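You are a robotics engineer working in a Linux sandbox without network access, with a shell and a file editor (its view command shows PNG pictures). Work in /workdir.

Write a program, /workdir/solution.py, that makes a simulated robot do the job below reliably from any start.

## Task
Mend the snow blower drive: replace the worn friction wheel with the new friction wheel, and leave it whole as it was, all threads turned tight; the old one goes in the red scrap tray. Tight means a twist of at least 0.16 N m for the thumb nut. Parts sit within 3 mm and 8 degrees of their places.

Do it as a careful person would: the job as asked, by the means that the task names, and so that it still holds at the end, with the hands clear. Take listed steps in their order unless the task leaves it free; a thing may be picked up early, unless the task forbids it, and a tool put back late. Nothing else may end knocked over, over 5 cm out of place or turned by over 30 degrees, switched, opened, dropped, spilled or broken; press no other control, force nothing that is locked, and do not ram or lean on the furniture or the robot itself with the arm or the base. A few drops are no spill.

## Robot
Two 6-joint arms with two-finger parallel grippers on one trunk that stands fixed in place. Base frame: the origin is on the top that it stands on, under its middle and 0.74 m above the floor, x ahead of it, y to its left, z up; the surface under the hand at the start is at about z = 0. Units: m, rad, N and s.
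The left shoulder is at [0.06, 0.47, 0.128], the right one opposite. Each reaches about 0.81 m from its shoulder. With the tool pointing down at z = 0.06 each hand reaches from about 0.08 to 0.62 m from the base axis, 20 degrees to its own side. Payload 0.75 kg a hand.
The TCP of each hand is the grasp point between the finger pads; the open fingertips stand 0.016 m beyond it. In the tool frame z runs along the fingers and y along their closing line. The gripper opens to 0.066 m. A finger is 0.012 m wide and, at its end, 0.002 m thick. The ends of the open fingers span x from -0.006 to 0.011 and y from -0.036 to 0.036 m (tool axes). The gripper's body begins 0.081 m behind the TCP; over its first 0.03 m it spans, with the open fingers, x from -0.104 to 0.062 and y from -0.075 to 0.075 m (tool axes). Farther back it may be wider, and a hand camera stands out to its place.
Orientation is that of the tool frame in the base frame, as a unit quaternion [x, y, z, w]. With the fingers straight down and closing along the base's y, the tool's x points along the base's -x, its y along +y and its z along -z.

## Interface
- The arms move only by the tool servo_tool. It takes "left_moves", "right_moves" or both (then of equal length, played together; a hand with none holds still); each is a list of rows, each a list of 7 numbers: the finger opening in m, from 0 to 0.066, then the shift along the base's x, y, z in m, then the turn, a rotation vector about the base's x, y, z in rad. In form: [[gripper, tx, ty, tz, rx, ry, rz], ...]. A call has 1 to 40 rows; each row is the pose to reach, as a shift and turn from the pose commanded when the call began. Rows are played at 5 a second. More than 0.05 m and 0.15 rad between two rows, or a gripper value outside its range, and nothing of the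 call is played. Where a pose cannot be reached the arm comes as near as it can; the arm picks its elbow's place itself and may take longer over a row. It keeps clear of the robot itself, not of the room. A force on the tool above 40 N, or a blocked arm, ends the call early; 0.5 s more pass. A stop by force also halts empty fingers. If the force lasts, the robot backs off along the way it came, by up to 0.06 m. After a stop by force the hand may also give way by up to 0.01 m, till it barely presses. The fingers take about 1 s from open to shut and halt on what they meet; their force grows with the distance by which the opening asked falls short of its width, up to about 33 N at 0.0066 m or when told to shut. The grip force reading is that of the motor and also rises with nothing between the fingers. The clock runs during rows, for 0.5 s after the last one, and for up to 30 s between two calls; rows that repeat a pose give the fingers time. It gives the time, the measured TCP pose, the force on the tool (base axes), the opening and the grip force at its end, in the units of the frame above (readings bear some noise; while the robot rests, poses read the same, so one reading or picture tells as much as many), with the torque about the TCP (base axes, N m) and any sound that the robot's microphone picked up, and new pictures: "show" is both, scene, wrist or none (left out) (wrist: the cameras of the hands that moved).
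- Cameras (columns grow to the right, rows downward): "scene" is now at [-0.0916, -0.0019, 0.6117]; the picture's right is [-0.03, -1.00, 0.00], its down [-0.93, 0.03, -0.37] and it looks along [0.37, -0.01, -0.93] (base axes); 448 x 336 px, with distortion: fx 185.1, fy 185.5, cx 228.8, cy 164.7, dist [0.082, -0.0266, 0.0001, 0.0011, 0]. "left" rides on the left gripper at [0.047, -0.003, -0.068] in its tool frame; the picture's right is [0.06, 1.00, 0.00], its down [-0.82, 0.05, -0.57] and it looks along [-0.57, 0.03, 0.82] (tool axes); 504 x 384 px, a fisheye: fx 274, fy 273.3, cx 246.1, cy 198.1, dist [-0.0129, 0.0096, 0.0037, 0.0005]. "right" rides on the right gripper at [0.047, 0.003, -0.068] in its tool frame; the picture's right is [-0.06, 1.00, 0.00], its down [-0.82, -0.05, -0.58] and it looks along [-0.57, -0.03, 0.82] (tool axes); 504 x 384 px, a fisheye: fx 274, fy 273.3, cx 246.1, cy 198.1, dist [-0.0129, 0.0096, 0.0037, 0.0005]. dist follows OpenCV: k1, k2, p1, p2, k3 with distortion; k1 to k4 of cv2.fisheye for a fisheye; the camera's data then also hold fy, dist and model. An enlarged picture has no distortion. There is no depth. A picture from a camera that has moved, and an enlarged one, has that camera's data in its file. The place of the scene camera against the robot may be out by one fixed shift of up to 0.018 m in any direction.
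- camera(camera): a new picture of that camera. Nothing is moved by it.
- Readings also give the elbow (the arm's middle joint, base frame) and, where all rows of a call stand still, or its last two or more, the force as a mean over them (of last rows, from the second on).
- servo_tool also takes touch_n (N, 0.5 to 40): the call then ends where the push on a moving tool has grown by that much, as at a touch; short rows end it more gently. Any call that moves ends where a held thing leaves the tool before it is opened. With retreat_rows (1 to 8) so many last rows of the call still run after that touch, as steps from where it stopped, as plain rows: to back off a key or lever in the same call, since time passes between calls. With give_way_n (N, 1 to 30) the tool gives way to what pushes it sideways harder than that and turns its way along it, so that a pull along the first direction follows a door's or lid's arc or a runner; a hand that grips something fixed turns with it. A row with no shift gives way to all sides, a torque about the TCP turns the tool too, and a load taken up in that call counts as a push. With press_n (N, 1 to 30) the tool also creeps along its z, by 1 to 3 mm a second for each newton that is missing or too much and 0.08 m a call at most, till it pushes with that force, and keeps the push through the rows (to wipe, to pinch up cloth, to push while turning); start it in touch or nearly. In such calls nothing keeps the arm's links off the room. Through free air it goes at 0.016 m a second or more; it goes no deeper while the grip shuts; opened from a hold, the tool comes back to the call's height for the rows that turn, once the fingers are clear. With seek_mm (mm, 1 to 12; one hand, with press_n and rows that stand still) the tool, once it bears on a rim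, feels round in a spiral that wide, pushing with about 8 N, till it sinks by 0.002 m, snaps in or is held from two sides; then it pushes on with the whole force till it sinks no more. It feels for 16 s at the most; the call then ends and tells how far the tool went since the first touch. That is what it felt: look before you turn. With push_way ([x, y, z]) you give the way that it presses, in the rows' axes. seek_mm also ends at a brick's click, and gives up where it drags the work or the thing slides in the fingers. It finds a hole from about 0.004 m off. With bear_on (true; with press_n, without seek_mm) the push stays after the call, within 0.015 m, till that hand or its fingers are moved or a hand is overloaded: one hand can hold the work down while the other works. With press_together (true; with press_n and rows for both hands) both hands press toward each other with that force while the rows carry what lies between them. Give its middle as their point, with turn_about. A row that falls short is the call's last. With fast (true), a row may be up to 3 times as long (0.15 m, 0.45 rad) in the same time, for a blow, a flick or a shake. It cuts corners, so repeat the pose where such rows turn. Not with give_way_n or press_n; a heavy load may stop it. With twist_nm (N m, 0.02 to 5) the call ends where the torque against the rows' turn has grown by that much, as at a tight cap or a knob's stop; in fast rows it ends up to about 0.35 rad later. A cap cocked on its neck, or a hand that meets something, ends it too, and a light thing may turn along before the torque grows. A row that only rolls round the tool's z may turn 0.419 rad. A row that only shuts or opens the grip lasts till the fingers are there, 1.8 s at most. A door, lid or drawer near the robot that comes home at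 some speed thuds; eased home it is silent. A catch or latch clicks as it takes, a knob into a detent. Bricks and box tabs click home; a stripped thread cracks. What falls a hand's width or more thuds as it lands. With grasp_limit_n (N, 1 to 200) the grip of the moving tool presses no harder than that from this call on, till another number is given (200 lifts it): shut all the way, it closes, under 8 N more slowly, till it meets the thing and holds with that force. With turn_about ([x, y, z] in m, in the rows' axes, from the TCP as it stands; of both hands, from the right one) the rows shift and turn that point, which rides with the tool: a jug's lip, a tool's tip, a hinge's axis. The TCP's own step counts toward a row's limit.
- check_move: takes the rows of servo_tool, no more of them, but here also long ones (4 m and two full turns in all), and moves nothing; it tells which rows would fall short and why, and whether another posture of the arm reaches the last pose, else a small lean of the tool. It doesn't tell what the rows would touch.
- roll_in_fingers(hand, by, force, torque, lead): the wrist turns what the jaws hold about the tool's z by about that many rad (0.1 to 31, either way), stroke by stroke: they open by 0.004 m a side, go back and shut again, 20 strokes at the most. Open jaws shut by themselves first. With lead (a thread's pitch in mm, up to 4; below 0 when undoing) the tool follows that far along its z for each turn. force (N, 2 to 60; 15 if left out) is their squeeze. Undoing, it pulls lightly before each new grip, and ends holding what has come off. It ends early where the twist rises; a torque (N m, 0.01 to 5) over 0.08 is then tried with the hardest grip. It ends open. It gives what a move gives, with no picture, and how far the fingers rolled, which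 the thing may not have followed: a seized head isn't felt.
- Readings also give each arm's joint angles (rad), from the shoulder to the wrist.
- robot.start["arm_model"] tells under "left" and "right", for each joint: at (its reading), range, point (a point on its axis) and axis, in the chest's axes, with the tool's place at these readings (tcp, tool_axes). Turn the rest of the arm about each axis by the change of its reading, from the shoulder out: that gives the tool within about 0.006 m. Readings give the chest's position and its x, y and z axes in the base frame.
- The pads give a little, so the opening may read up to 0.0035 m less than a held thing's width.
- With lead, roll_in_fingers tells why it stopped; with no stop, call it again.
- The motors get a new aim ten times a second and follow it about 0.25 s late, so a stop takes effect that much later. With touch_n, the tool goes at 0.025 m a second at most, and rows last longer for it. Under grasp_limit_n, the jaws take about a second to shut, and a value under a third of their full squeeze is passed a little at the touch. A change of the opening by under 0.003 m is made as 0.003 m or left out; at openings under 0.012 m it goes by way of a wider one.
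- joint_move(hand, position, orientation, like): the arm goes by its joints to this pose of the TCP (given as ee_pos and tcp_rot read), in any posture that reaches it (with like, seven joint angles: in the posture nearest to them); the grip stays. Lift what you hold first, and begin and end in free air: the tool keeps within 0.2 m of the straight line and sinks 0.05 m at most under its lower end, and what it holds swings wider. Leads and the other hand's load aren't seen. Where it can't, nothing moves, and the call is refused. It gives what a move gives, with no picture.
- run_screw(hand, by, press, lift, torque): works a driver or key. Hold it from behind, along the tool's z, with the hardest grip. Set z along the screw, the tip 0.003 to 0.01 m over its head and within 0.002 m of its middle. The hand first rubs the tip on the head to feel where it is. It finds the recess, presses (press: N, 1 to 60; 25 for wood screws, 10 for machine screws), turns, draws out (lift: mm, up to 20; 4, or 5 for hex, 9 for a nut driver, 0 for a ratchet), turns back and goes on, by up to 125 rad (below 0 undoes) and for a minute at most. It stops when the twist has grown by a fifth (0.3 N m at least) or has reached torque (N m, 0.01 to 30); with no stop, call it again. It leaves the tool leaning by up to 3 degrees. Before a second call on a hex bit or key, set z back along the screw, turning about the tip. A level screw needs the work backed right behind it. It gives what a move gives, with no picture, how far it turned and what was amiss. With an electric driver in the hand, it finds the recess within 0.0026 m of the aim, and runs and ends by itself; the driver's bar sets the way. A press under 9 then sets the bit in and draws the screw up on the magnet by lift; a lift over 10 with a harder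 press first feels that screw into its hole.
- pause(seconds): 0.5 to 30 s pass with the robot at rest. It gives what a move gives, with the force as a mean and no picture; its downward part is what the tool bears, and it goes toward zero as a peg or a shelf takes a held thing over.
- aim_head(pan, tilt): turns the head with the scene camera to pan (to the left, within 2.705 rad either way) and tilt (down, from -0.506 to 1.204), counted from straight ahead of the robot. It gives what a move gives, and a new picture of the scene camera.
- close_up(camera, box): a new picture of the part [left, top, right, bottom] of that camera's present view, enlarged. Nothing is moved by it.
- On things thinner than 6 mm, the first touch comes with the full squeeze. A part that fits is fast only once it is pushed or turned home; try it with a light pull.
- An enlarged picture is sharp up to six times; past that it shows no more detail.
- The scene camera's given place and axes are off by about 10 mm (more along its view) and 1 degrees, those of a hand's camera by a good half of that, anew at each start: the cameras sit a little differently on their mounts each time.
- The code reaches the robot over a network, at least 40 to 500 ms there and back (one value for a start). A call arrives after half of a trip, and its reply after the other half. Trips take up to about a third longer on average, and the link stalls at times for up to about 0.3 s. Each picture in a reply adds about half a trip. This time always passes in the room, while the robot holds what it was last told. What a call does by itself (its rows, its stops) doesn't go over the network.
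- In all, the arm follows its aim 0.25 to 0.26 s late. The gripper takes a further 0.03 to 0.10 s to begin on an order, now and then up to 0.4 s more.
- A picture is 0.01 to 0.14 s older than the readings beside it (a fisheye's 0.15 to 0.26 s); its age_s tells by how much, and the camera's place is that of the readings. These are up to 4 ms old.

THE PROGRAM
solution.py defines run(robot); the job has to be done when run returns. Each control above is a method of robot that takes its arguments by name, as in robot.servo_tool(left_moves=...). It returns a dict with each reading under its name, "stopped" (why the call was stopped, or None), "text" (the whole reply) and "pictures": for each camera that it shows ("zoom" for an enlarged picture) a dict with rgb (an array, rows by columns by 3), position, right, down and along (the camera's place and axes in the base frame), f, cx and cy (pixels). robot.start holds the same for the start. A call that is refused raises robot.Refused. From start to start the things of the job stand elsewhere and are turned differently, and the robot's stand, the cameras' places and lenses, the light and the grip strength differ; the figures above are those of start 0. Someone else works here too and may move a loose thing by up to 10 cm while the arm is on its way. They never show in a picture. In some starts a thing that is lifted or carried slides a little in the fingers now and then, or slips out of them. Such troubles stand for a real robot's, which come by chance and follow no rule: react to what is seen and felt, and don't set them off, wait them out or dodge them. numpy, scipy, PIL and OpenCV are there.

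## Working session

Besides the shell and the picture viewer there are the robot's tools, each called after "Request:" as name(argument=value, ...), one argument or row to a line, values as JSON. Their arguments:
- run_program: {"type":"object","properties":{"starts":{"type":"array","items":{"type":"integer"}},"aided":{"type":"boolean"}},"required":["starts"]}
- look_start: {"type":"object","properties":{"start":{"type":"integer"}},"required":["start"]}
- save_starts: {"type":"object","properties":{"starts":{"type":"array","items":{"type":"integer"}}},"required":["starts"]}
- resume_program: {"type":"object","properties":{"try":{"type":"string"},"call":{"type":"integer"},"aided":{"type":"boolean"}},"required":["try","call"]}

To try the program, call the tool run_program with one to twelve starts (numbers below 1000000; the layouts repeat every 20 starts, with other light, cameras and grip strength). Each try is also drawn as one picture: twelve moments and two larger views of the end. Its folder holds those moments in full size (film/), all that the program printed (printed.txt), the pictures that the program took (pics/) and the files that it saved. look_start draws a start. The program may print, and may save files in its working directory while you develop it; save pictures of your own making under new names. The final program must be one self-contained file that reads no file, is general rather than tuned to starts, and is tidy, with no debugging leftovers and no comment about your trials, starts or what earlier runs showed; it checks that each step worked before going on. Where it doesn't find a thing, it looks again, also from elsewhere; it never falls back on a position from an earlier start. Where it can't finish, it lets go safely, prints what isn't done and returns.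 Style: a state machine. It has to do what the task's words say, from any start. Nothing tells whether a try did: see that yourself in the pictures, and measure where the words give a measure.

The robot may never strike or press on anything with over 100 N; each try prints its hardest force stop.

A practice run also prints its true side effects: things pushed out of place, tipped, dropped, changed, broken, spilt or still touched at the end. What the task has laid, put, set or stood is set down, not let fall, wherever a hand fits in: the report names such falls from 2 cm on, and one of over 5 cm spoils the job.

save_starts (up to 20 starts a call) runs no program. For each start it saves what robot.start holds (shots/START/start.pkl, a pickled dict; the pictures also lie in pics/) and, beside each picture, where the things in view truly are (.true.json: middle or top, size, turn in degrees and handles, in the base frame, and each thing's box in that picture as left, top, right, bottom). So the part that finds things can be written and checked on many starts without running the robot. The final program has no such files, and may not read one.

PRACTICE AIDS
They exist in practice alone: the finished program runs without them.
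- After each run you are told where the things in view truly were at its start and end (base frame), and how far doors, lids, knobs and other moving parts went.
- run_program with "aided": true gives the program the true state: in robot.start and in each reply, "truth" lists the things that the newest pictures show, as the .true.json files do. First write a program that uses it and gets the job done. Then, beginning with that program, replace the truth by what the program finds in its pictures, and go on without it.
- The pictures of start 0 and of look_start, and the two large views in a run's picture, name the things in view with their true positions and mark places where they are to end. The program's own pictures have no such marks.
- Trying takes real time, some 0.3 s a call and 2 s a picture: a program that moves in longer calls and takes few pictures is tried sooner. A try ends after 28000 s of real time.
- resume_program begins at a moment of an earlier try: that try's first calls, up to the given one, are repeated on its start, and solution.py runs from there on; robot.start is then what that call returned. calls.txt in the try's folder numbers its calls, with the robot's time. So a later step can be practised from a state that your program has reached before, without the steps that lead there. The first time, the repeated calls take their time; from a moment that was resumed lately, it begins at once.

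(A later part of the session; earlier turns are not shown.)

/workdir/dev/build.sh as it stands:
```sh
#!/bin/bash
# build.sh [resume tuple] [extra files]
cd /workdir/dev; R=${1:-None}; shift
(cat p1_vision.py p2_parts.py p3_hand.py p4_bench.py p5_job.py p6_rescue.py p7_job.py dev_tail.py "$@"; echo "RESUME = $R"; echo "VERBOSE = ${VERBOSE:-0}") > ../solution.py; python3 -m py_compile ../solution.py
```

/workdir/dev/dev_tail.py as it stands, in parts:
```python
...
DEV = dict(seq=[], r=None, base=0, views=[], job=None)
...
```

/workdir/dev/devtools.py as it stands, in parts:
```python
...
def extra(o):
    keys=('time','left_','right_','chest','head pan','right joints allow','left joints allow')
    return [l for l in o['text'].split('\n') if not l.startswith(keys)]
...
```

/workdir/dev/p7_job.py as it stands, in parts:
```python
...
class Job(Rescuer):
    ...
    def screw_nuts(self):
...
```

```bash
cd /workdir/dev && cat p4_bench.py p7_job.py
```

```text
# ---------------------------------------------------------------- the table, as the scene camera shows it

CELL = 0.005
GRID = np.stack(np.meshgrid(np.arange(-0.1, 0.7, CELL), np.arange(-0.75, 0.75, CELL), [0.0]), -1)[:, :, 0]


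def cell(points):
    index = np.round((points[..., :2] - GRID[0, 0, :2]) / CELL).astype(int)[..., ::-1]
    return tuple(np.clip(index, 0, np.array(GRID.shape[:2]) - 1).T)


def distance_to(mask):
    return cv2.distanceTransform((~mask).astype(np.uint8), cv2.DIST_L2, 5) * CELL


def clutter(view):
    """Which cells of the table show anything but a plain surface."""
    image = np.log(cv2.GaussianBlur(view.rgb.astype(np.float32), (0, 0), 0.8) + 20)
    slope = np.hypot(cv2.Sobel(image, -1, 1, 0), cv2.Sobel(image, -1, 0, 1)).max(-1) / 8
    uv = view.project(GRID).astype(np.float32)
    return cv2.remap(slope, uv[..., 0], uv[..., 1], cv2.INTER_LINEAR, borderValue=1) > 0.035


def covered(view, at, radius, height):
    """Which cells of the table an upright cylinder hides."""
    eye = view.place[:3, 3]
    return np.any([norm((GRID + (eye - GRID) * z / eye[2] - at)[..., :2]) < radius
                   for z in np.linspace(0, height, 6)], axis=0)


def level(T, z):
    return flat((T[0, 3], T[1, 3], z), yaw_of(T))


def around(step):
    """Level offsets to try, each with no turn: none, then two rings."""
    rings = [(radius, a) for radius, count in ((1, 6), (2, 9)) for a in np.arange(count) * 2 * np.pi / count]
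    return [(step * radius * np.array([np.cos(a), np.sin(a), 0]), 0.0) for radius, a in [(0, 0)] + rings]


# ---------------------------------------------------------------- what is known of the things

CLEAR = 0.135
STROKE = 50 * DEG
PITCH, THREAD = 1.25 * MM, 7.5 * MM
# Room round a parked part, from ample to scant: to low things, to tall things and to the limit of the arm's reach.
MARGINS = ((0.035, 0.125, 0.04), (0.03, 0.1, 0.025), (0.025, 0.08, 0.01))


class Part:
    """`state` is fitted (on the drive, `raised` above its seat), held, lying (upright on the table), astray (any
    other way), lost or scrapped. Lengths are given in mm: `width` is where the fingers take it, `grip` the height
    of their pads on it, `seat` its place on the drive. `refuge` lists a place off the drive that has room for it."""

    def __init__(self, name, shape, radius, width, grip, seat):
        self.name, self.shape = name, shape
        self.loose = FALLEN_NUT if shape is NUT else shape.without('hole')
        self.radius, self.width, self.grip = radius * MM, width * MM, grip * MM
        self.seat = np.array(seat) * MM
        self.opening = min(OPEN, self.width + 0.018)
        self.holes = 'hole' in shape.edges['tag']
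        self.least = 0.55 if shape is PLATE else 0.7
        self.step = self.radius / 20 + 0.002
        self.gripper = gripper_points(self.opening)
        self.state, self.pose, self.grasp, self.refuge = 'fitted', None, None, []
        self.raised, self.tight, self.seen, self.counted = 0.0, False, False, False

    def middle(self, place):
        return carry(place, self.grip * UP)

    def likeness(self, fit):
        """How well a fit bears the part out; a scrap of outline is not enough. The plate's steel rim can melt into
        the table, so its collar counts too."""
        least = 60 if self.radius > 0.05 else 32
        return np.mean([fit.share(tag, least) for tag in ((None, 'collar') if self.shape is PLATE else (None,))])

    def tool(self, place, heading, lean=0.0):
        """The tool pose that holds the part where it is at `place`, with the pads flat on its sides."""
        axes, axis = pointing_down(heading, lean), place[:3, 2]
        closing = axes[:, 1]
        return pads_at(self.middle(place), onto(closing, closing - axis * (closing @ axis)) @ axes)

    def lose(self, place):
        """Takes in that the part is no longer known to be as it was; `place` is where to look first."""
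        self.state, self.pose = 'lost', place
        self.raised, self.tight, self.seen, self.counted = 0.0, False, False, False


class Bench:
    """Where the things are, how to find them and how a hand gets to them."""

    def __init__(self, robot):
        self.link = Link(robot)
        self.hands = [Hand(self.link, side) for side in ('right', 'left')]
        self.bearing = Part('bearing', BEARING, 20, 39, 7, (0, 0, 105))
        self.nuts = [Part('thumb nut', NUT, 14, 25.4, 26, (*at, 56)) for at in STUDS]
        self.plate = Part('clamp plate', PLATE, 62, 51.5, 11.5, (0, 0, 53))
        self.worn = Part('worn wheel', WORN, 76, 39.2, 16, (0, 0, 50))
        self.new = Part('new wheel', NEW, 76, 39.2, 16, (0, 0, 50))
        self.new.state = 'lying'
        self.parts = [self.bearing, *self.nuts, self.plate, self.worn, self.new]
        self.scene_shift = np.zeros(3)
        self.drive = self.tray = self.room = None
        self.busy = None

    # the drive

    def seat(self, part):
        return self.drive @ flat(part.seat + part.raised * UP)

    def drive_shape(self, without=None):
        shape = SHAFT
        if self.worn.state != 'fitted' and self.new.state != 'fitted':
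            shape = shape + FLANGE
        hidden = ('hole', 'worn', 'new', 'hub') if self.plate.state == 'fitted' else ('hole',)
        clamped = PLATE_ON_WORN if self.worn.state == 'fitted' else PLATE_ON_NEW
        for part in self.parts:
            if part.state == 'fitted' and part is not without:
                own = clamped if part is self.plate else part.shape.without(*hidden)
                shape = shape + own.shifted(*(part.seat + part.raised * UP) / MM)
        return shape

    def sight_drive(self, hand, view=None):
        """Learns the hand's error from how its camera sees the drive; gives the picture."""
        view = view or hand.look()
        fit = best_fit(Fit(view, self.drive_shape(), self.drive, slack * np.array([0.6, 0.6, 0.6, 3, 3, 3]),
                           pose(None, view.tool[:3, 3]), slack, hand.load(view)) for slack in (0.005, 0.012))
        note('drive', hand, view, fit)
        if fit.share() < 0.55:
            raise Trouble('the drive does not look as it should')
        hand.correct(view, fit.pose, self.drive)
        hand.remember()
        return view

    def confirm(self, part, view):
        """Checks in a picture that a thumb nut or the bearing sits on the drive as it is thought to."""
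        seat = self.seat(part)
        fit = Fit(view, part.shape, seat, [0.0007, 0.0007, 0.003, 0.01, 0.01, 0.01], slack=0.004,
                  others=[(self.drive_shape(without=part), self.drive)])
        note('confirm', part, fit, seat)
        if fit.share() < 0.5 or norm((fit.pose - seat)[:3, 3]) > 0.004:
            part.lose(seat)
            raise Trouble(f'the {part.name} does not sit as it should')

    def meet_drive(self, hand):
        """A hand's first look at the drive, whose place only the scene camera has given so far."""
        view, shape = self.look_at(hand, self.drive[:3, 3] + 0.09 * UP, 0.1), self.drive_shape()
        found = search(view, shape, self.drive, 0.06, 0.003, np.arange(-10, 11, 5) * DEG)
        fit = max((Fit(view, shape, T, [0.01, 0.01, 0.01, 0.05, 0.05, 0.08], slack=0.01) for _, T in found),
                  key=Fit.share)
        note('meet', hand, view, fit)
        if fit.share() < 0.55 or fit.share('nut') < 0.5:
            raise Trouble('the hand camera does not find the drive')
        if not any(other.known_errors for other in self.hands):
            self.scene_shift = (fit.pose @ flat(0.15 * UP) - self.drive)[:3, 3] * (1, 1, 0)
            self.drive = moved(self.drive, self.scene_shift)
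        hand.correct(view, fit.pose, self.drive)
        hand.remember()

    def level_on(self, hand, view, seen, z):
        """Learns the hand's tilt and height from a thing that stands level at z; gives the thing's pose."""
        tilt, tcp = onto(seen[:3, 2], UP), view.tool[:3, 3]
        place = level(pose(tilt, tcp - tilt @ tcp) @ seen, z)
        hand.correct(view, seen, place)
        return place

    # the scene camera

    def scene(self):
        view = View(self.link.call('camera', camera='scene')['pictures']['scene'])
        view.place = moved(view.place, self.scene_shift)
        return view

    def scan(self, shape, step, yaws, least, what):
        """Finds a thing anywhere on the table; turns the head if it is not seen."""
        for pan in (0.0, -0.6, 0.6):
            if abs(self.link.last['head pan, tilt'][0] - pan) > 0.1:
                self.link.call('aim_head', pan=pan, tilt=1.2)
            view = self.scene()
            score, T = search(view, shape, flat((0.25, pan / 2, 0)), 0.45, step, yaws, 1)[0]
            note('scan', what, score, T)
            if score > least:
                return level(Fit(view, shape, T, [0.01, 0.01, 1e-4, 1e-4, 1e-4, 0.1], slack=0.008).pose, 0)
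        raise Trouble(f'the {what} is not to be seen')

    def scan_tray(self):
        self.tray = self.scan(TRAY, 0.01, np.arange(0, 90, 10) * DEG, 0.6, 'scrap tray')

    def map_room(self):
        """How far each cell of the table is from its edge or any thing, and from things that may be tall."""
        view = self.scene()
        marks = clutter(view) & ~covered(view, self.new.pose[:3, 3], 0.1, 0.02)
        known = covered(view, self.tray[:3, 3], 0.145, 0.025) | covered(view, self.drive[:3, 3], 0.095, 0.1)
        dense = cv2.blur((marks & ~known).astype(np.float32), (9, 9)) > 0.35
        dense = distance_to(distance_to(dense) > 0.04) > 0.04
        _, patches = cv2.connectedComponents((distance_to(marks) > 0.012).astype(np.uint8))
        table = patches == np.argmax(np.bincount(patches[(patches > 0) & (norm(GRID - self.drive[:3, 3]) < 0.3)]))
        ahead = [patches[cell(hand.shoulder * (1, 1.04, 1) + (x, 0, 0))] for hand in self.hands for x in (0.2, 0.26)]
        table |= np.isin(patches, ahead) & (patches > 0)
        self.room = distance_to(~table) + 0.012, distance_to(dense)

    def free_spot(self, hand, part, margins=MARGINS):
        """The free place nearest to the drive at which a hand can put a part down, if there is one."""
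        low, tall = self.room
        away = norm(GRID - self.drive[:3, 3])
        for to_low, to_tall, to_limit in margins:
            free = (low > part.radius + to_low) & (tall > to_tall) & (away > max(0.17, part.radius + 0.13))
            for other in self.parts:
                if other.state == 'lying' and other is not part:
                    free &= norm((GRID - other.pose[:3, 3])[..., :2]) > part.radius + other.radius + to_low + 0.005
            for point in GRID[free][np.argsort(away[free])]:
                tool = part.tool(flat(point), 0)
                if hand.spare(tool, moved(tool, CLEAR * UP)) > to_limit:
                    return [flat(point)]
        return []

    # getting about

    def use(self, hand):
        """Makes way for a hand; with None, leaves both at rest."""
        if self.busy not in (None, hand):
            self.rest(self.busy)
        self.busy = hand

    def rest(self, hand, ahead=0.0):
        hand.rise(0.17)
        hand.move(pose(pointing_down(0), hand.shoulder * (1, 1, 0) + (0.22 + ahead, 0, 0.29)))

    def travel(self, hand, target, near=0.004):
        """Goes to a tool pose, or as near to its tilt as the arm reaches, by way of a safe height."""
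        self.use(hand)
        safe = CLEAR + (max(0.016, norm(hand.held.grasp[:3, 3])) if hand.held else 0.016)
        way = difference(target, hand.tool)
        far = norm(way[:2]) > 0.03 or norm(way[3:]) > 0.3
        if far:
            hand.rise(safe)
            hand.recall(target)
            if target[2, 3] < safe - 0.01:
                hand.go(hand.eased(moved(target, UP * (safe - target[2, 3]))), near=0.02)
        hand.go(hand.eased(target), near)

    def look_at(self, hand, point, distance, heading=None):
        """A picture taken with the fingers pointing at a point from a distance above it."""
        tool = pose(None, point + distance * UP)
        tool[:3, :3] = pointing_down(hand.azimuth(tool) if heading is None else heading)
        hand.opening = OPEN
        self.travel(hand, hand.eased(tool @ pose(None, (0.2 * distance, 0, 0)), about=point), near=0.01)
        return hand.look()

    def crowding(self, tool):
        """How near the gripper's long side comes to things that may be tall, from 0 to 1."""
        gap = min(self.room[1][cell(carry(tool, (-0.104, y, -0.08)))] for y in (-0.07, 0.07))
        return max(0, 1 - gap / 0.06)

    def strain(self, hand, part, tool, lift=0.04):
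        """How awkward a tool pose at a part is, with what the gripper would meet there; infinite out of reach or
        under the drive."""
        spare = hand.spare(tool, moved(tool, lift * UP))
        if spare < 0:
            return np.inf
        cost = abs(hand.roll(tool)) + 60 * max(0, 0.03 - spare) + 4 * self.crowding(tool)
        if part.state == 'astray' or tool[2, 3] < 0.05:
            things = [(self.drive_shape(without=part), self.drive), (TRAY_WALL, self.tray),
                      *((other.shape, other.pose) for other in self.parts
                        if other.state == 'lying' and other is not part)]
            met = [shape.hides(carry(inverse(T) @ tool, part.gripper), 10 * UP).sum() for shape, T in things]
            cost += np.inf if met[0] > 3 and tool[2, 3] < 0.05 else 0.5 * sum(met)
            cost += 0.2 * np.clip(1 - self.room[1][cell(carry(tool, part.gripper))] / 0.035, 0, 1).sum()
        return cost

    def effort(self, hand, part, place, heading, lean):
        """How awkward it is for a hand to hold a part at a place in this way; infinite if it cannot."""
        tool, offset = part.tool(place, heading, lean), (place - self.drive)[:2, 3]
        on_drive = place[2, 3] > 0.03
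        if on_drive and part in self.nuts and abs(wrap(heading - np.arctan2(*offset[::-1]), np.pi)) > STROKE:
            return np.inf
        if on_drive and part.holes and abs(wrap(heading - yaw_of(place), THIRD)) > 30 * DEG:
            return np.inf
        return self.strain(hand, part, tool, CLEAR - place[2, 3] if on_drive else 0.04)

    def plan(self, part, start, ends, hands=None):
        """Picks the hand and the least lean that take a part from its place to one of `ends(hand)`.
        Gives the hand, the end and its tool poses at both."""
        choices = [(hand, end) for hand in hands or self.hands for end in ends(hand)]
        for size in np.arange(0, 36, 3) * DEG:
            options = []
            for (hand, end), lean in ((choice, lean) for choice in choices for lean in {size, -size}):
                locked = part.holes and end[2, 3] > 0.03
                later = HEADINGS + (yaw_of(end) - yaw_of(start)) * locked
                first, second = (np.array([self.effort(hand, part, place, heading, lean) for heading in choice])
                                 for place, choice in ((start, HEADINGS), (end, later)))
                a, b = [np.argmin(first + second)] * 2 if locked else (np.argmin(first), np.argmin(second))
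                if np.isfinite(first[a] + second[b]):
                    options.append((first[a] + second[b] + 4 * norm((end - start)[:2, 3]), hand, end,
                                    part.tool(start, HEADINGS[a], lean), part.tool(end, later[b], lean)))
            if options:
                note('plan', part, size, min(options, key=lambda option: option[0]))
                return min(options, key=lambda option: option[0])[1:]
        if part.state == 'lying':
            part.state = 'astray'
        raise Trouble(f'no hand can move the {part.name} from where it is')

    # loose parts

    def spot(self, hand, part, view):
        """The fit of a part that stands at or near its last place in a hand's picture, if it is there."""
        shape, tilt = part.shape.without('hole'), 0.03 if part.radius > 0.05 else 0.008
        spread = [0.006, 0.006, 0.003, tilt, tilt, 0.02]
        others = [other.pose for other in self.parts if other.state == 'lying' and other is not part]
        hiding = [(self.drive_shape(), self.drive), *hand.load(view)]
        fits = [Fit(view, shape, part.pose, spread, others=hiding)]
        if part.likeness(fits[0]) < 0.75:
            fits += [Fit(view, shape, T, spread, others=hiding)
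                     for _, T in search(view, shape, part.pose, 0.13, part.step, count=5)]
        fits = [fit for fit in fits if all(norm((fit.pose - T)[:2, 3]) > 0.02 for T in others)]
        fit = max(fits, key=lambda fit: part.likeness(fit) - norm((fit.pose - part.pose)[:2, 3]), default=None)
        note('see', hand, view, fit, part)
        if fit is None or part.likeness(fit) < part.least:
            return None
        if part.holes:
            fit = Fit(view, part.shape, turn_to_holes(view, part.shape, fit.pose), spread, slack=0.002, others=hiding)
            note('holes', hand, view, fit, part)
        return fit

    def see(self, hand, part, view=None):
        """Finds a loose part with a hand's camera and takes the hand's tilt from it; gives whether it did."""
        view = view or hand.look()
        fit = self.spot(hand, part, view)
        if fit:
            part.pose = self.level_on(hand, view, fit.pose, part.pose[2, 3])
        return fit is not None

    def see_tray(self, hand):
        """Finds the tray with a hand's camera; gives the picture."""
        for _ in range(2):
            view = self.look_at(hand, self.tray[:3, 3], 0.17)
            found = search(view, TRAY, self.tray, 0.12, 0.006, np.arange(-20, 21, 5) * DEG)
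            fit = max((Fit(view, TRAY, T, [0.01, 0.01, 0.004, 0.03, 0.03, 0.08]) for _, T in found), key=Fit.share)
            note('tray', hand, view, fit)
            if fit.share() > 0.6:
                self.tray = self.level_on(hand, view, fit.pose, 0)
                hand.remember()
                return view
            self.rest(hand)
            self.scan_tray()
        raise Trouble('the hand camera does not find the scrap tray')

    def see_held(self, hand):
        """Measures how the part lies in the fingers; gives the picture."""
        part, view = hand.held, hand.look()
        if part.holes and not part.seen:
            part.grasp = inverse(view.tool) @ turn_to_holes(view, part.shape, view.tool @ part.grasp)
        fit = best_fit(Fit(view, part.shape, view.tool @ part.grasp, slack * np.array([0.6, 0.2, 0.5, 4, 12, 6]),
                           view.tool @ pose(None, PAD), slack) for slack in (0.003, 0.009))
        note('held', hand, view, fit, part)
        if fit.share() < 0.45:
            raise Trouble(f'the {part.name} does not lie in the fingers as it should')
        part.grasp = inverse(view.tool) @ fit.pose
        return view


# ---------------------------------------------------------------- the state machine

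class State(Enum):
    SURVEY = 'find the drive, the new wheel and the tray'
    PULL_BEARING = 'pull the bearing off'
    UNDO_NUTS = 'take the thumb nuts off'
    LIFT_PLATE = 'lift the clamp plate off'
    SCRAP_WHEEL = 'put the worn wheel in the scrap tray'
    FIT_WHEEL = 'put the new wheel on'
    FIT_PLATE = 'put the clamp plate on'
    SCREW_NUTS = 'screw the thumb nuts on tight'
    FIT_BEARING = 'put the bearing on'
    PUSH_BEARING = 'push the bearing home'
    INSPECT = 'check the whole'
    RECOVER = 'get the hand clear'
    SEARCH = 'find a lost part'
    RETRIEVE = 'pick up a fallen part'
    GIVE_UP = 'give up'
    DONE = 'done'


STEPS = list(State)[:list(State).index(State.RECOVER)]
MOST_FAILURES, MOST_SEARCHES, MOST_RETRIEVALS = 6, 3, 8


class Job(Rescuer):
    """One method for each state; it gives the next one. A step that fails is taken up again after RECOVER."""

    def __init__(self, robot):
        super().__init__(robot)
        self.step, self.failures, self.retrievals = State.SURVEY, Counter(), Counter()

    def run(self):
        state = self.step
        while state is not State.DONE:
            if state in STEPS:
                self.step = state
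            note('state', self, state)
            try:
                state = getattr(self, state.name.lower())()
            except (Trouble, np.linalg.LinAlgError) as trouble:
                print(f'While trying to {state.value}: {trouble}.')
                note('trouble', self)
                self.failures[state] += 1
                most = MOST_SEARCHES if state is State.SEARCH else MOST_FAILURES
                state = State.RECOVER if self.failures[state] < most else State.GIVE_UP

    # the steps of the job

    def survey(self):
        for hand in self.hands:
            for ahead in (0.0, 0.05, 0.1):
                self.rest(hand, ahead)
                if hand.calibrate():
                    break
            else:
                raise Trouble(f'the {hand.side} camera does not show its fingers')
        self.drive = self.scan(self.drive_shape(), 0.004, np.arange(0, 120, 15) * DEG, 0.45, 'drive')
        for hand in self.hands:
            hand.known_errors.clear()
        for hand in sorted(self.hands, key=lambda hand: norm(hand.shoulder - self.drive[:3, 3])):
            self.meet_drive(hand)
        self.use(None)
        self.scan_tray()
        self.new.pose = self.scan(NEW, 0.006, [0.0], 0.6, 'new wheel')
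        self.map_room()
        return State.PULL_BEARING

    def pull_bearing(self):
        if self.bearing.state == 'fitted':
            self.take_off(self.bearing)
        return State.UNDO_NUTS

    def undo_nuts(self):
        for nut in self.nuts:
            if nut.state == 'fitted':
                self.park(self.unscrew(nut))
                return State.UNDO_NUTS
        return State.LIFT_PLATE

    def lift_plate(self):
        if self.plate.state == 'fitted':
            self.take_off(self.plate)
        return State.SCRAP_WHEEL

    def scrap_wheel(self):
        if self.worn.state != 'scrapped':
            self.scrap(self.worn)
        return State.FIT_WHEEL

    def fit_wheel(self):
        if self.new.state != 'fitted' or self.new.raised:
            self.mount_disc(self.new)
        return State.FIT_PLATE

    def fit_plate(self):
        if self.plate.state != 'fitted' or self.plate.raised:
            self.mount_disc(self.plate)
        return State.SCREW_NUTS

    def screw_nuts(self):
        for nut in self.nuts:
            if nut.state == 'lying':
                self.place_nut(nut)
                return State.SCREW_NUTS
            if not nut.tight:
                self.screw(nut)
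                return State.SCREW_NUTS
        return State.FIT_BEARING

    def fit_bearing(self):
        if self.bearing.state != 'fitted' or self.bearing.raised:
            self.slip_on(self.bearing)
        return State.PUSH_BEARING

    def push_bearing(self):
        if self.bearing.state != 'fitted' or self.bearing.raised:
            return State.FIT_BEARING
        if not self.bearing.tight:
            self.push_home(self.bearing)
        return State.INSPECT

    def inspect(self):
        small = [self.bearing, *self.nuts]
        if self.worn.state != 'scrapped' or not all(part.tight for part in small):
            return State.SCRAP_WHEEL
        view = self.sight_drive(self.busy, self.look_at(self.busy, self.drive[:3, 3] + 0.09 * UP, 0.09))
        for part in small:
            self.confirm(part, view)
        hand = min(self.hands, key=lambda hand: norm(hand.shoulder - self.tray[:3, 3]))
        self.check_scrapped(hand, self.worn)
        self.use(None)
        print('The new friction wheel is on, the drive is whole and tight, and the worn wheel is in the scrap tray.')
        return State.DONE

    # trouble

    def recover(self):
        hand = self.busy
        if hand:
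            hand.ease_off()
            hand.grip(hand.opening if hand.held or hand.opening else hand.width + 0.01)
            if hand.held or hand.height > 0.06:
                hand.rise(CLEAR + 0.02)
            if hand.held:
                self.put_aside(hand)
        states = [part.state for part in self.parts]
        return State.SEARCH if 'lost' in states else State.RETRIEVE if 'astray' in states else self.step

    def search(self):
        self.locate(next(part for part in self.parts if part.state == 'lost'))
        return State.RECOVER

    def retrieve(self):
        part = next(part for part in self.parts if part.state == 'astray')
        self.retrievals[part] += 1
        if self.retrievals[part] > MOST_RETRIEVALS:
            return State.GIVE_UP
        self.put_aside(self.pick_up(part))
        return State.RECOVER

    def give_up(self):
        for hand in sorted(self.hands, key=lambda hand: hand is not self.busy):
            with suppress(Trouble):
                if hand.held:
                    self.put_aside(hand)
            with suppress(Trouble):
                if hand.held:
                    self.let_down(hand)
            with suppress(Trouble):
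                hand.grip(max(hand.opening, hand.width + 0.01))
                self.rest(hand)
        print('Not done:', '; '.join(step.value for step in STEPS[STEPS.index(self.step):]) + '.')
        return State.DONE


def run(robot):
    Job(robot).run()
```

```bash
cd /workdir/dev && cat p6_rescue.py x9.py t17.py n.sh dev_tail.py
```

```text
# ---------------------------------------------------------------- parts that have slipped or fallen

LEANS = (-32 * DEG, 52 * DEG)
PICK_LEAN = -30 * DEG
RED, BLUE = (0, 1), (2, 0)


def patches(view, colour, z):
    """Where on the level z the picture shows patches of a colour that are about as large as a small part."""
    more, less = np.moveaxis(cv2.GaussianBlur(view.rgb.astype(np.float32), (0, 0), 0.8)[..., colour], -1, 0)
    mask = (more - less > 0.27 * (more + less + 20)).astype(np.uint8)
    _, _, stats, centres = cv2.connectedComponentsWithStats(mask)
    points = view.on_level(np.nan_to_num(centres), z)
    size = np.sqrt(stats[:, cv2.CC_STAT_AREA]) * norm(points - view.place[:3, 3]) / view.f[0]
    return points[(size > 0.008) & (size < 0.036)]


def all_round(T, count):
    return [flat((0, 0, 0), yaw) @ T for yaw in np.arange(count) * 2 * np.pi / count]


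def rests(part):
    """The ways in which a part may come to rest after a fall."""
    if part.shape is NUT:
        return [np.eye(4), NUT_ON_HEAD, *all_round(NUT_ON_SIDE, 18)]
    tilts = np.array([25, 45] if part.shape is BEARING else [12, 24]) * DEG
    propped = [pose(turn((0, tilt, 0)), part.radius * np.sin(tilt) * UP) for tilt in tilts]
    return [np.eye(4), *(T for way in propped for T in all_round(way, 9))]


class Rescuer(Fitter):
    """Finds lost parts however they lie, and stands them upright at a free place."""

    def fit_anyhow(self, view, part, guesses):
        """The pose, at any tilt, of a part that lies about as one of the first guesses says; None if it does not."""
        twins = [other.middle(self.seat(other) if other.state == 'fitted' else other.pose) for other in self.parts
                 if other is not part and other.shape is part.shape and other.state != 'lost']
        guesses = [T for T in guesses if all(norm(part.middle(T) - twin) > 0.024 for twin in twins)]
        fits = [Fit(view, part.loose, T, [0.004, 0.004, 0.004, 0.08, 0.08, 0.01], T @ flat(part.grip * UP),
                    others=[(self.drive_shape(), self.drive)]) for T in guesses[:12]]
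        fit = max(fits, key=part.likeness, default=None)
        note('any', self.busy, view, fit, part)
        return fit.pose if fit and part.likeness(fit) > part.least + 0.05 else None

    def restings(self, view, part, centre, span):
        """The poses, likeliest first, in which a part may rest on the level of a point and within `span` of it."""
        if part.radius < 0.05:
            spots = patches(view, RED if part in self.nuts else BLUE, centre[2] + 0.016) - 0.016 * UP
        else:
            spots = [T[:3, 3] for _, T in search(view, part.loose, flat(centre), span, part.step)]
        found = [search(view, part.loose, flat(spot) @ rest, 5 * part.step, part.step, count=1)[0]
                 for spot in spots if norm(spot - centre) < span for rest in rests(part)]
        return [T for _, T in sorted(found, key=lambda found: -found[0]) if self.room[1][cell(T[:3, 3])] > 0]

    def find_on_drive(self, hand, part):
        """Looks for a part on the shaft or its stud, upright or cocked, then on top of the drive and beside it."""
        small, middle = part.radius < 0.05, self.drive[:3, 3]
        view = self.look_at(hand, middle + 0.07 * UP, 0.11)
        if small:
            self.sight_drive(hand, view)
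        seat = self.drive @ flat(part.seat)
        perches = [moved(seat, z * UP) for z in (0, THREAD, 0.02)]
        perches += [seat @ T for T in all_round(pose(turn((0, 22 * DEG, 0)), 0.009 * UP), 9) if small]
        place = self.fit_anyhow(view, part, perches)
        for centre, span in ((middle + 0.058 * UP, 0.075), (middle, 0.25)):
            if place is None:
                place = self.fit_anyhow(view, part, self.restings(view, part, centre, span))
        return place

    def find_on_table(self, part, point):
        """Looks for a part round a point of the table, if a hand can safely get over it."""
        hand = min(self.hands, key=lambda hand: norm(hand.shoulder - point) - 0.1 * (hand is self.busy))
        if self.room[1][cell(point)] < 0.08 or hand.spare(pose(pointing_down(0), point + 0.17 * UP)) < -0.07:
            return None
        view = self.look_at(hand, point, 0.17)
        return self.fit_anyhow(view, part, self.restings(view, part, point, 0.3))

    def locate(self, part):
        """Looks for a lost part at its last place, then round about, and takes in how it lies."""
        last = part.middle(part.pose) * (1, 1, 0)
        near_drive = norm(last - self.drive[:3, 3]) < 0.1
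        place = self.find_on_drive(self.busy, part) if near_drive else None
        for offset, _ in around(0.15)[1 if near_drive else 0:]:
            if place is None:
                place = self.find_on_table(part, last + offset)
        if place is None:
            raise Trouble(f'the {part.name} is not to be found')
        shift = part.middle(place) - part.middle(self.drive @ flat(part.seat))
        upright = tilt_of(place) < (14 if part in self.nuts else 7) * DEG
        part.state, part.pose = 'astray', place
        if upright and norm(shift[:2]) < 0.004:
            part.state = 'fitted'
            part.raised = np.clip(shift[2], 0, THREAD) if part in self.nuts else shift[2] * (shift[2] > 0.005)
        elif upright and place[2, 3] < 0.015:
            part.state, part.pose = 'lying', level(place, TRAY_FLOOR * (norm((place - self.tray)[:2, 3]) < 0.09))
        note('found', part, place)

    def reach_for(self, part):
        """The hand, heading and lean for a part that lies astray; at best they let it be stood upright at once."""
        def cost(way):
            hand, tool = way[0], part.tool(part.pose, *way[1:])
            lean, righting = lean_to_right(inverse(tool)), lean_to_right(inverse(tool) @ part.pose)
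            if abs(tool[2, 1]) > 0.2 or not LEANS[0] < lean < LEANS[1]:
                return np.inf
            return (self.strain(hand, part, tool, 0.06) + 2 * abs(lean) + 10 * abs(tool[2, 1])
                    + 3 * abs(righting) + 4 * (not LEANS[0] < righting < LEANS[1]))

        best = min(((hand, heading, share * PICK_LEAN) for hand in self.hands for heading in HEADINGS
                    for share in (0, 0.5, -0.5, 1, -1, -1.5)), key=cost)
        note('reach', part, best, cost(best))
        if not np.isfinite(cost(best)):
            part.lose(part.pose)
            raise Trouble(f'the {part.name} lies out of reach')
        return best

    def pick_up(self, part):
        """Takes hold of a part that lies astray; gives the hand."""
        hand, heading, lean = self.reach_for(part)
        heading = heading_of(part.tool(part.pose, heading, lean))
        hand.opening = part.opening
        for height, span in ((0.06, 0.025), (0.03, 0.006)):
            self.travel(hand, moved(part.tool(part.pose, heading, lean), height * UP))
            view = hand.look()
            found = search(view, part.loose, part.pose, span, part.step)
            place = self.fit_anyhow(view, part, [T for _, T in found])
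            if place is None:
                part.lose(part.pose)
                raise Trouble(f'the {part.name} is not where it was')
            part.pose = place
        tool = part.tool(part.pose, heading, lean)
        hand.go(hand.eased(moved(tool, 0.026 * UP)))
        hand.approach(moved(tool, 0.018 * UP))
        if hand.lower(moved(tool, -0.001 * UP)):
            hand.shift(0.002 * UP)
        self.clasp(hand, part, part.pose)
        self.lift_clear(hand)
        return hand

    def put_aside(self, hand):
        """Sets what is held down at a free place by feel: upright if the tool can lean so far, else on its side
        and turned so that the next grasp can right it. With no such place in reach, it goes down where it is.
        It has to be looked for afterwards."""
        part = hand.held
        righting = lean_to_right(part.grasp)
        upright = LEANS[0] < righting < LEANS[1] or part not in self.nuts
        lean = np.clip(righting - np.sign(righting) * TOPPLED * (not upright), *LEANS)

        def cost(way):
            point, heading = way
            poses = [(heading, lean)] + [(heading + np.pi * (righting < 0), PICK_LEAN)] * (not upright)
            return sum(self.strain(hand, part, pads_at(point, pointing_down(*axes))) for axes in poses)

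        height = part.grip if upright else part.radius
        ways = [(place[:3, 3] + height * UP, heading)
                for place in self.free_spot(hand, part) or part.refuge for heading in HEADINGS]
        ways = [way for way in ways if np.isfinite(cost(way))]
        if ways:
            point, heading = min(ways, key=cost)
            note('aside', part, point, heading / DEG, lean / DEG, cost((point, heading)))
            self.travel(hand, pads_at(point + 0.045 * UP, pointing_down(heading, lean)))
        self.let_down(hand)

    def let_down(self, hand):
        """Lowers what is held until it bears on something, and lets go."""
        part = hand.held
        if not hand.lower(moved(hand.tool, -UP * (hand.height + 0.015))):
            raise Trouble(f'the {part.name} does not come to rest')
        place = hand.tool @ part.grasp
        self.release(hand, 'lost')
        part.lose(place)
        hand.rise(hand.height + 0.05)
def experiment(job):
    job.screw_nuts()
    log=DEV['r'].log
    for n,(name,k,o) in enumerate(log):
        if name=='servo_tool' and n>1:
            side='left' if 'left_moves' in k else 'right'
            if k[side+'_moves'][-1][0]==0 or 'press_n' in log[n-1][1]:
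                print(n,'P' if 'press_n' in k else '', 'z%.1f'%(o[side+'_ee_pos'][2]*1e3), o[side+'_wrist_force'][2], 't%.0f'%o['time'], [l[:80] for l in extra(o)] if 'press_n' in k else '', end='; ')
from lib import *
import re,ast
rows=[]
for f in sorted(glob.glob('/workdir/runs/0[234]*_start*')):
    run,st=int(f.split('/')[-1][:3]),f.split('start')[-1]
    if run not in (24,27,38,40): continue
    log=pickle.load(open(f+'/log.pkl','rb')); L=open(f+'/notes.txt').read().split('\n'); state=''; k=0
    for l in L:
        if '===' in l: state=l.split()[3]; k=0
        if ' stroke ' in l and state=='SCREW_NUTS':
            n=int(l.split()[0]); k+=1
            if k>1: continue
            a=log[n][1]; side='left' if 'left_moves' in a else 'right'; R=np.array(a[side+'_moves'])
            b,c,d=log[n-1][2],log[n][2],log[n+1][2]
            dp=(np.array(c[side+'_ee_pos'])-b[side+'_ee_pos'])*1e3; dq=np.array(c[side+'_joint angles'])-b[side+'_joint angles']
            t=ast.literal_eval(l[l.index('[(['):])
            rows.append((dp[2],f"{run}/{st} {n} {side[0]} dp{np.round(dp,1)} fix{np.round(R[0,1:]*U6,1)} elbow {b[side+'_joint angles'][3]:.2f} dq{np.round(dq[[0,1,3,4,5]]*1e3)} F{c[side+'_wrist_force']} nut z {t[0][0][2]} back {(d[side+'_ee_pos'][2]-b[side+'_ee_pos'][2])*1e3:.1f}"))
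rows.sort(key=lambda r:-r[0]); print(len(rows), np.round([r[0] for r in rows],1))
for r in rows[:12]: print(re.sub(r'\s+',' ',r[1]))
#!/bin/bash
d=$(ls -d /workdir/runs/* | tail -1); [ -n "$1" ] && d=$(ls -d /workdir/runs/$1); echo $d
grep -E "${2:-DROP|any|found|reach|aside|trouble [a-z]|clasp|confirm}" $d/notes.txt | sed -E 's/F\[.*T\[[^]]*\]//; s/thumb nut/nut/; s/ (foot|post|nut|bearing):/ /g' | cut -c1-${3:-200}


import sys, pickle, glob, traceback, time
sys.path.insert(0, '/workdir/dev')
from devtools import Rec, extra
np.set_printoptions(precision=4, suppress=True, linewidth=200)
U6 = np.array([1e3, 1e3, 1e3, 57.3, 57.3, 57.3])
NOTES = open('notes.txt', 'w')
DEV = dict(seq=[], r=None, base=0, views=[], job=None)
TRUE = {'bearing': 'ball bearing', 'thumb nut': 'thumb nut', 'clamp plate': 'clamp plate', 'worn wheel': 'worn friction wheel', 'new wheel': 'new friction wheel'}
def _truth(name, near=None):
    t = [(x['centre'], x['yaw'], x['tilt']) for x in DEV['job'].link.last.get('truth', []) if x['name'] == TRUE[name]]
    if near is not None and t: t = [min(t, key=lambda x: norm(np.array(x[0][:2]) - near[:2]))]
    return t
def _r(v, k=1): return str(np.round(v, k).tolist()).replace(' ', '')
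def _st(h):
    L = h.link.last
    return f"F{_r(h.read('wrist_force'))} T{_r(h.read('torque'),2)} w{h.width*1e3:.1f} {(L['stopped'] or '').replace('stopped in ', '').replace('the force on the tool changed by as much as was asked', 'TOUCH').split(';')[0][:70]} {[l[:90] for l in extra(L) if not l.startswith(('stopped', 'taken'))] or ''}"
def _flat(o):
    if isinstance(o, Part): return ('@part', DEV['job'].parts.index(o))
    if isinstance(o, Hand): return ('@hand', DEV['job'].hands.index(o))
    if isinstance(o, State): return ('@state', o.name)
    if isinstance(o, View): return ('@view', {k: v for k, v in o.__dict__.items() if k != 'cues'})
    return o
def _dump(job, state):
    d = lambda o, skip: {k: _flat(v) for k, v in o.__dict__.items() if k not in skip and not callable(v)}
    return dict(job=d(job, ('link', 'hands', 'parts', 'nuts', 'failures', 'retrievals')), hands=[d(h, ('link',)) for h in job.hands], parts=[d(p, ('shape', 'loose')) for p in job.parts],
                last={k: v for k, v in job.link.last.items() if k != 'pictures'}, state=state.name)
def _restore(job, st):
    def un(v):
        if isinstance(v, tuple) and len(v) == 2 and isinstance(v[0], str):
            if v[0] == '@view':
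                o = View.__new__(View); o.__dict__.update(v[1], cues={}); return o
            return {'@part': job.parts, '@hand': job.hands, '@state': State}[v[0]][v[1]]
        return v
    keep = ('radius', 'width', 'grip', 'opening', 'tag', 'holes', 'least', 'step', 'gripper', 'loose')
    for o, d in [(job, st['job'])] + list(zip(job.hands, st['hands'])) + [(p, {k: v for k, v in d.items() if k not in keep}) for p, d in zip(job.parts, st['parts'])]:
        o.__dict__.update({k: un(v) for k, v in d.items()})
def note(kind, *a):
    n = DEV['r'].n + DEV['base']; job = DEV['job']; p = lambda *x: print(n, kind, *x, file=NOTES, flush=True)
    if kind == 'state':
        p(f'=== {a[1].name} t={job.link.last["time"]:.0f} wall={time.time()-DEV["t0"]:.0f}'); DEV['seq'].append(f'{n}:{a[1].name[:11]}'); pickle.dump(_dump(job, a[1]), open(f'state_{n}.pkl', 'wb'))
    elif kind == 'trouble':
        p(sys.exc_info()[1])
        print('   ', n, '<'.join(f.name for f in traceback.extract_tb(sys.exc_info()[2])[:1:-1])); p('#', _st(job.busy or job.hands[0]))
        p([(x['name'][:9], x['centre'], x['tilt']) for x in job.link.last.get('truth', []) if 'centre' in x and x['name'] in TRUE.values()])
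    elif kind in ('drive', 'meet', 'see', 'holes', 'tray', 'held', 'any'):
        h, v, f = a[:3]; rec = dict(n=n, kind=kind, view={k: x for k, x in v.__dict__.items() if k not in ('cues', 'rgb')}, png=cv2.imencode('.png', v.rgb)[1], side=h.side,
                                    states=[(q.state, q.raised) for q in job.parts], drive=job.drive, part=job.parts.index(a[3]) if len(a) > 3 else None)
        if f is not None:
            rec.update(pose=f.pose, edges=f.edges, hit=f.hit, guess=f.place(np.zeros(6)))
            tags = ' '.join(f'{t}:{f.share(t):.2f}' for t in sorted(set(f.edges['tag'])) if t)
            more = ''
            if kind == 'held':
                G = inverse(v.tool) @ f.pose; more = f"pad{_r((carry(G, a[3].grip*UP)-PAD)*1e3)} axis{_r(G[:2,2]*57.3)}"
            if kind in ('see', 'holes'): more = f"at{_r(f.pose[:3,3]*1e3)} yaw{yaw_of(f.pose)/DEG:.1f} {_truth(a[3].name, f.pose[:3,3])}"
            if kind == 'any': more = f"n{(f.edges['rank']==0).sum()} mid{_r(a[3].middle(f.pose)*1e3)} tilt{tilt_of(f.pose)/DEG:.0f} dir{np.arctan2(f.pose[1,2],f.pose[0,2])/DEG:.0f} {_truth(a[3].name, f.pose[:3,3])}"
            if kind in ('drive', 'meet'): more = f"err{_r(h.error*U6)} z{h.height*1e3:.0f} hd{heading_of(h.tool)/DEG:.0f}"
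            p(h.side[0], f'{f.share():.2f}', tags, 'x' + _r(f.x * U6), more)
        else: p('none')
        DEV['views'].append(rec)
    elif kind == 'go':
        m = difference(a[1], a[0].tool) * U6
        if norm(m * (1, 1, .5, 0, 0, 0)) > 20 or VERBOSE: p(a[0].side[0], _r(a[1][:3, 3] * 1e3, 0), 'miss', _r(m), _st(a[0]))
    elif kind == 'lower' or kind == 'approach':
        if VERBOSE or kind == 'lower': p(_r(a[0].miss(a[1])[:2] * -1e3), _r(difference(a[0].tool, a[1])[2:] * U6[2:]), 'u%.1f' % (a[0].underside * 1e3) if a[0].held else '', _st(a[0]))
    elif kind == 'pull': p('%.1f' % ((a[0].height - a[1]) * 1e3), _st(a[0]), _truth('thumb nut', a[0].tool[:3, 3]))
    elif kind == 'twist': p('%.2f left %.0f' % (a[0].twist, a[1] / DEG), _st(a[0]), _truth('thumb nut', a[0].tool[:3, 3]))
    elif kind == 'sag': p(_r(a[1] * 57.3), _r(a[0].sag * 57.3))
    elif kind == 'scan': p(a[0], round(a[1], 2), _r(a[2][:2, 3], 3))
    elif kind == 'plan':
        c, h, end, t0, t1 = a[2]; p(a[0].name, h.side, f'lean {a[1]/DEG:.0f} cost {c:.1f} hd {heading_of(t0)/DEG:.0f}->{heading_of(t1)/DEG:.0f} end', _r(end[:3, 3], 3))
    elif kind in ('clasp', 'release'): p(a[1].name, _r(a[0].tool[:3, 3] * 1e3), _st(a[0]), _truth(a[1].name, a[0].tool[:3, 3]))
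    elif kind == 'feel': p('underside %.1f rim %.1f floor %.1f' % (a[0].underside * 1e3, a[1] * 1e3, a[2] * 1e3), _r(a[3][:2] * 1e3), round(a[4] / DEG, 1), _truth(a[0].held.name, a[0].tool[:3, 3]))
    elif kind == 'stroke': p('%.2f' % (a[1].raised * 1e3), 'miss', _r(a[2] * 2 * U6), 'hd %.0f' % (heading_of(a[0].tool) / DEG), _st(a[0]), _truth('thumb nut', a[0].tool[:3, 3]))
    elif kind == 'confirm': p(a[0].name, '%.2f' % a[1].share(), _r((a[1].pose - a[2])[:3, 3] * 1e3))
    elif kind == 'found': p(a[0].name, a[0].state, _r(a[0].middle(a[1]) * 1e3), 'tilt %.0f raised %.1f' % (tilt_of(a[1]) / DEG, a[0].raised * 1e3), _truth(a[0].name, a[1][:3, 3]))
    elif kind == 'reach': p(a[0].name, a[1][0].side, 'hd %.0f lean %.0f cost %.1f' % (a[1][1] / DEG, a[1][2] / DEG, a[2]))
    elif kind == 'aside': p(a[0].name, _r(a[1] * 1e3), 'hd %.0f lean %.0f cost %.1f' % a[2:])
    elif kind == 'press': p('z%.1f' % (a[0].height * 1e3), _st(a[0]), _truth('bearing'))
    else: p(*[_r(x, 4) if isinstance(x, np.ndarray) else x for x in a])
def run(robot):
    r = DEV['r'] = Rec(robot); DEV['t0'] = time.time(); st = None
    if RESUME:
        st = pickle.load(open(f'/workdir/runs/{RESUME[0]:03d}_start{RESUME[1]}/state_{RESUME[2]}.pkl', 'rb')); DEV['base'] = RESUME[2]
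        r.start = {**st['last'], **r.start}
    job = DEV['job'] = Job(r)
    try:
        if st: _restore(job, st)
        if 'experiment' in globals(): experiment(job)
        elif st: job.run() if State[st['state']] in STEPS else _go_on(job)
        else: job.run()
    finally:
        for _, _, o in r.log:
            if o is not r.log[0][2] and 'scene' not in o.get('pictures', {}): o['pictures'] = {}
        print(*DEV['seq'], 'wall %.0f' % (time.time() - DEV['t0'])); r.save(); pickle.dump(DEV['views'], open('views.pkl', 'wb'))
def _go_on(job):
    step = job.step; job.step = State.RECOVER; orig = job.recover
    def first():
        job.step = step; job.recover = orig; return orig()
    job.recover = first; job.run()
```

```bash
cd /workdir/dev && cat > x9.py <<'E'
def experiment(job):
    for nut in job.nuts: nut.counted = nut.state == 'fitted' and not nut.tight
    job.screw_nuts()
    log=DEV['r'].log
    for n,(name,k,o) in enumerate(log):
        if name=='servo_tool' and n>1:
            side='left' if 'left_moves' in k else 'right'
            if k[side+'_moves'][-1][0]==0 or 'press_n' in log[n-1][1]:
                print(n,'P' if 'press_n' in k else '', 'z%.1f'%(o[side+'_ee_pos'][2]*1e3), o[side+'_wrist_force'][2], 't%.0f'%o['time'], [l[:80] for l in extra(o)] if 'press_n' in k else '', end='; ')
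E
./build.sh "(27,18,682)" x9.py; ls /workdir/runs | tail -5
```

```text
042_start47
043_start47
044_start47
045_start18
046_start11
```

Request:
resume_program(
  try="027_start18",
  call=682,
  aided=true,
)

```text
start 18: the program ran to its end; ended at 1365 s after 78 calls; force stops 0; side effects: none; picture: runs/047_start18/film.png
truly, at the start (base frame, m): new friction wheel middle [0.092, -0.259, 0.012], turned 146.0 degrees; clamp plate middle [0.24, 0.0, 0.061], turned -90.0 degrees; thumb nut middle [0.29, 0.0, 0.073], turned -90.0 degrees; thumb nut middle [0.215, 0.043, 0.073], turned -90.0 degrees; thumb nut middle [0.215, -0.043, 0.073], turned -90.0 degrees; ball bearing middle [0.24, 0.0, 0.111], turned -90.0 degrees; worn friction wheel middle [0.24, 0.0, 0.062], turned -90.0 degrees; scrap top [0.23, 0.27, 0.004], turned -90.0 degrees; leaflet middle [0.481, 0.314, 0.133], turned -88.0 degrees; red scrap tray middle [0.23, 0.27, 0.013], turned -90.0 degrees
truly, at the end (base frame, m): new friction wheel middle [0.239, 0.0, 0.062], turned 29.0 degrees; clamp plate middle [0.239, 0.0, 0.061], turned -90.0 degrees; thumb nut middle [0.29, 0.0, 0.073], turned 126.0 degrees; thumb nut middle [0.215, 0.043, 0.073], turned -12.0 degrees; thumb nut middle [0.345, -0.198, 0.017], turned -131.0 degrees; ball bearing middle [0.362, -0.12, 0.006], turned -88.0 degrees; worn friction wheel middle [0.229, 0.27, 0.016], turned -109.0 degrees; scrap top [0.23, 0.27, 0.004], turned -90.0 degrees; red scrap tray middle [0.23, 0.27, 0.013], turned -90.0 degrees; leaflet middle [0.481, 0.314, 0.133], turned -88.0 degrees
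16 P z98.6 1.6 t1221 []; 17  z96.1 -0.1 t1223 ; 18 P z96.0 8.9 t1226 []; 19  z87.0 0.1 t1229 ; 20  z86.9 -0.6 t1231 ; 22  z84.9 -8.8 t1236 ; 24  z89.3 -6.4 t1241 ; 26  z93.1 -4.1 t1246 ; 28  z94.9 -4.2 t1250 ; 30  z95.7 -3.8 t1255 ; 32  z94.7 -3.6 t1260 ; 34  z95.4 -4.9 t1265 ; 36  z95.3 -4.2 t1270 ; 38  z94.6 -4.6 t1274 ; 40  z94.5 -5.7 t1279 ; 42  z94.0 -5.6 t1284 ; 44  z93.7 -2.3 t1289 ; 46  z93.0 -2.0 t1294 ; 48  z93.4 -2.9 t1298 ; 50  z92.9 -5.6 t1302 ; 52  z93.3 -1.9 t1307 ; 54  z92.5 -5.9 t1312 ; 56  z92.0 -5.0 t1317 ; 58  z92.2 -2.5 t1322 ; 60  z91.7 -4.8 t1326 ; 62  z92.5 -2.6 t1331 ; 64  z91.0 -3.1 t1336 ; 66  z91.0 -3.7 t1340 ; 68  z91.5 -0.1 t1344 ; 69  z91.3 -2.5 t1348 ; 71  z90.8 0.5 t1352 ; 72  z90.5 0.1 t1356 ; 74  z85.5 0.3 t1360 ; 75  z85.5 -0.6 t1361 ; 76  z85.5 0.1 t1362 ; 77  z85.4 0.2 t1363 ; wall 52
```

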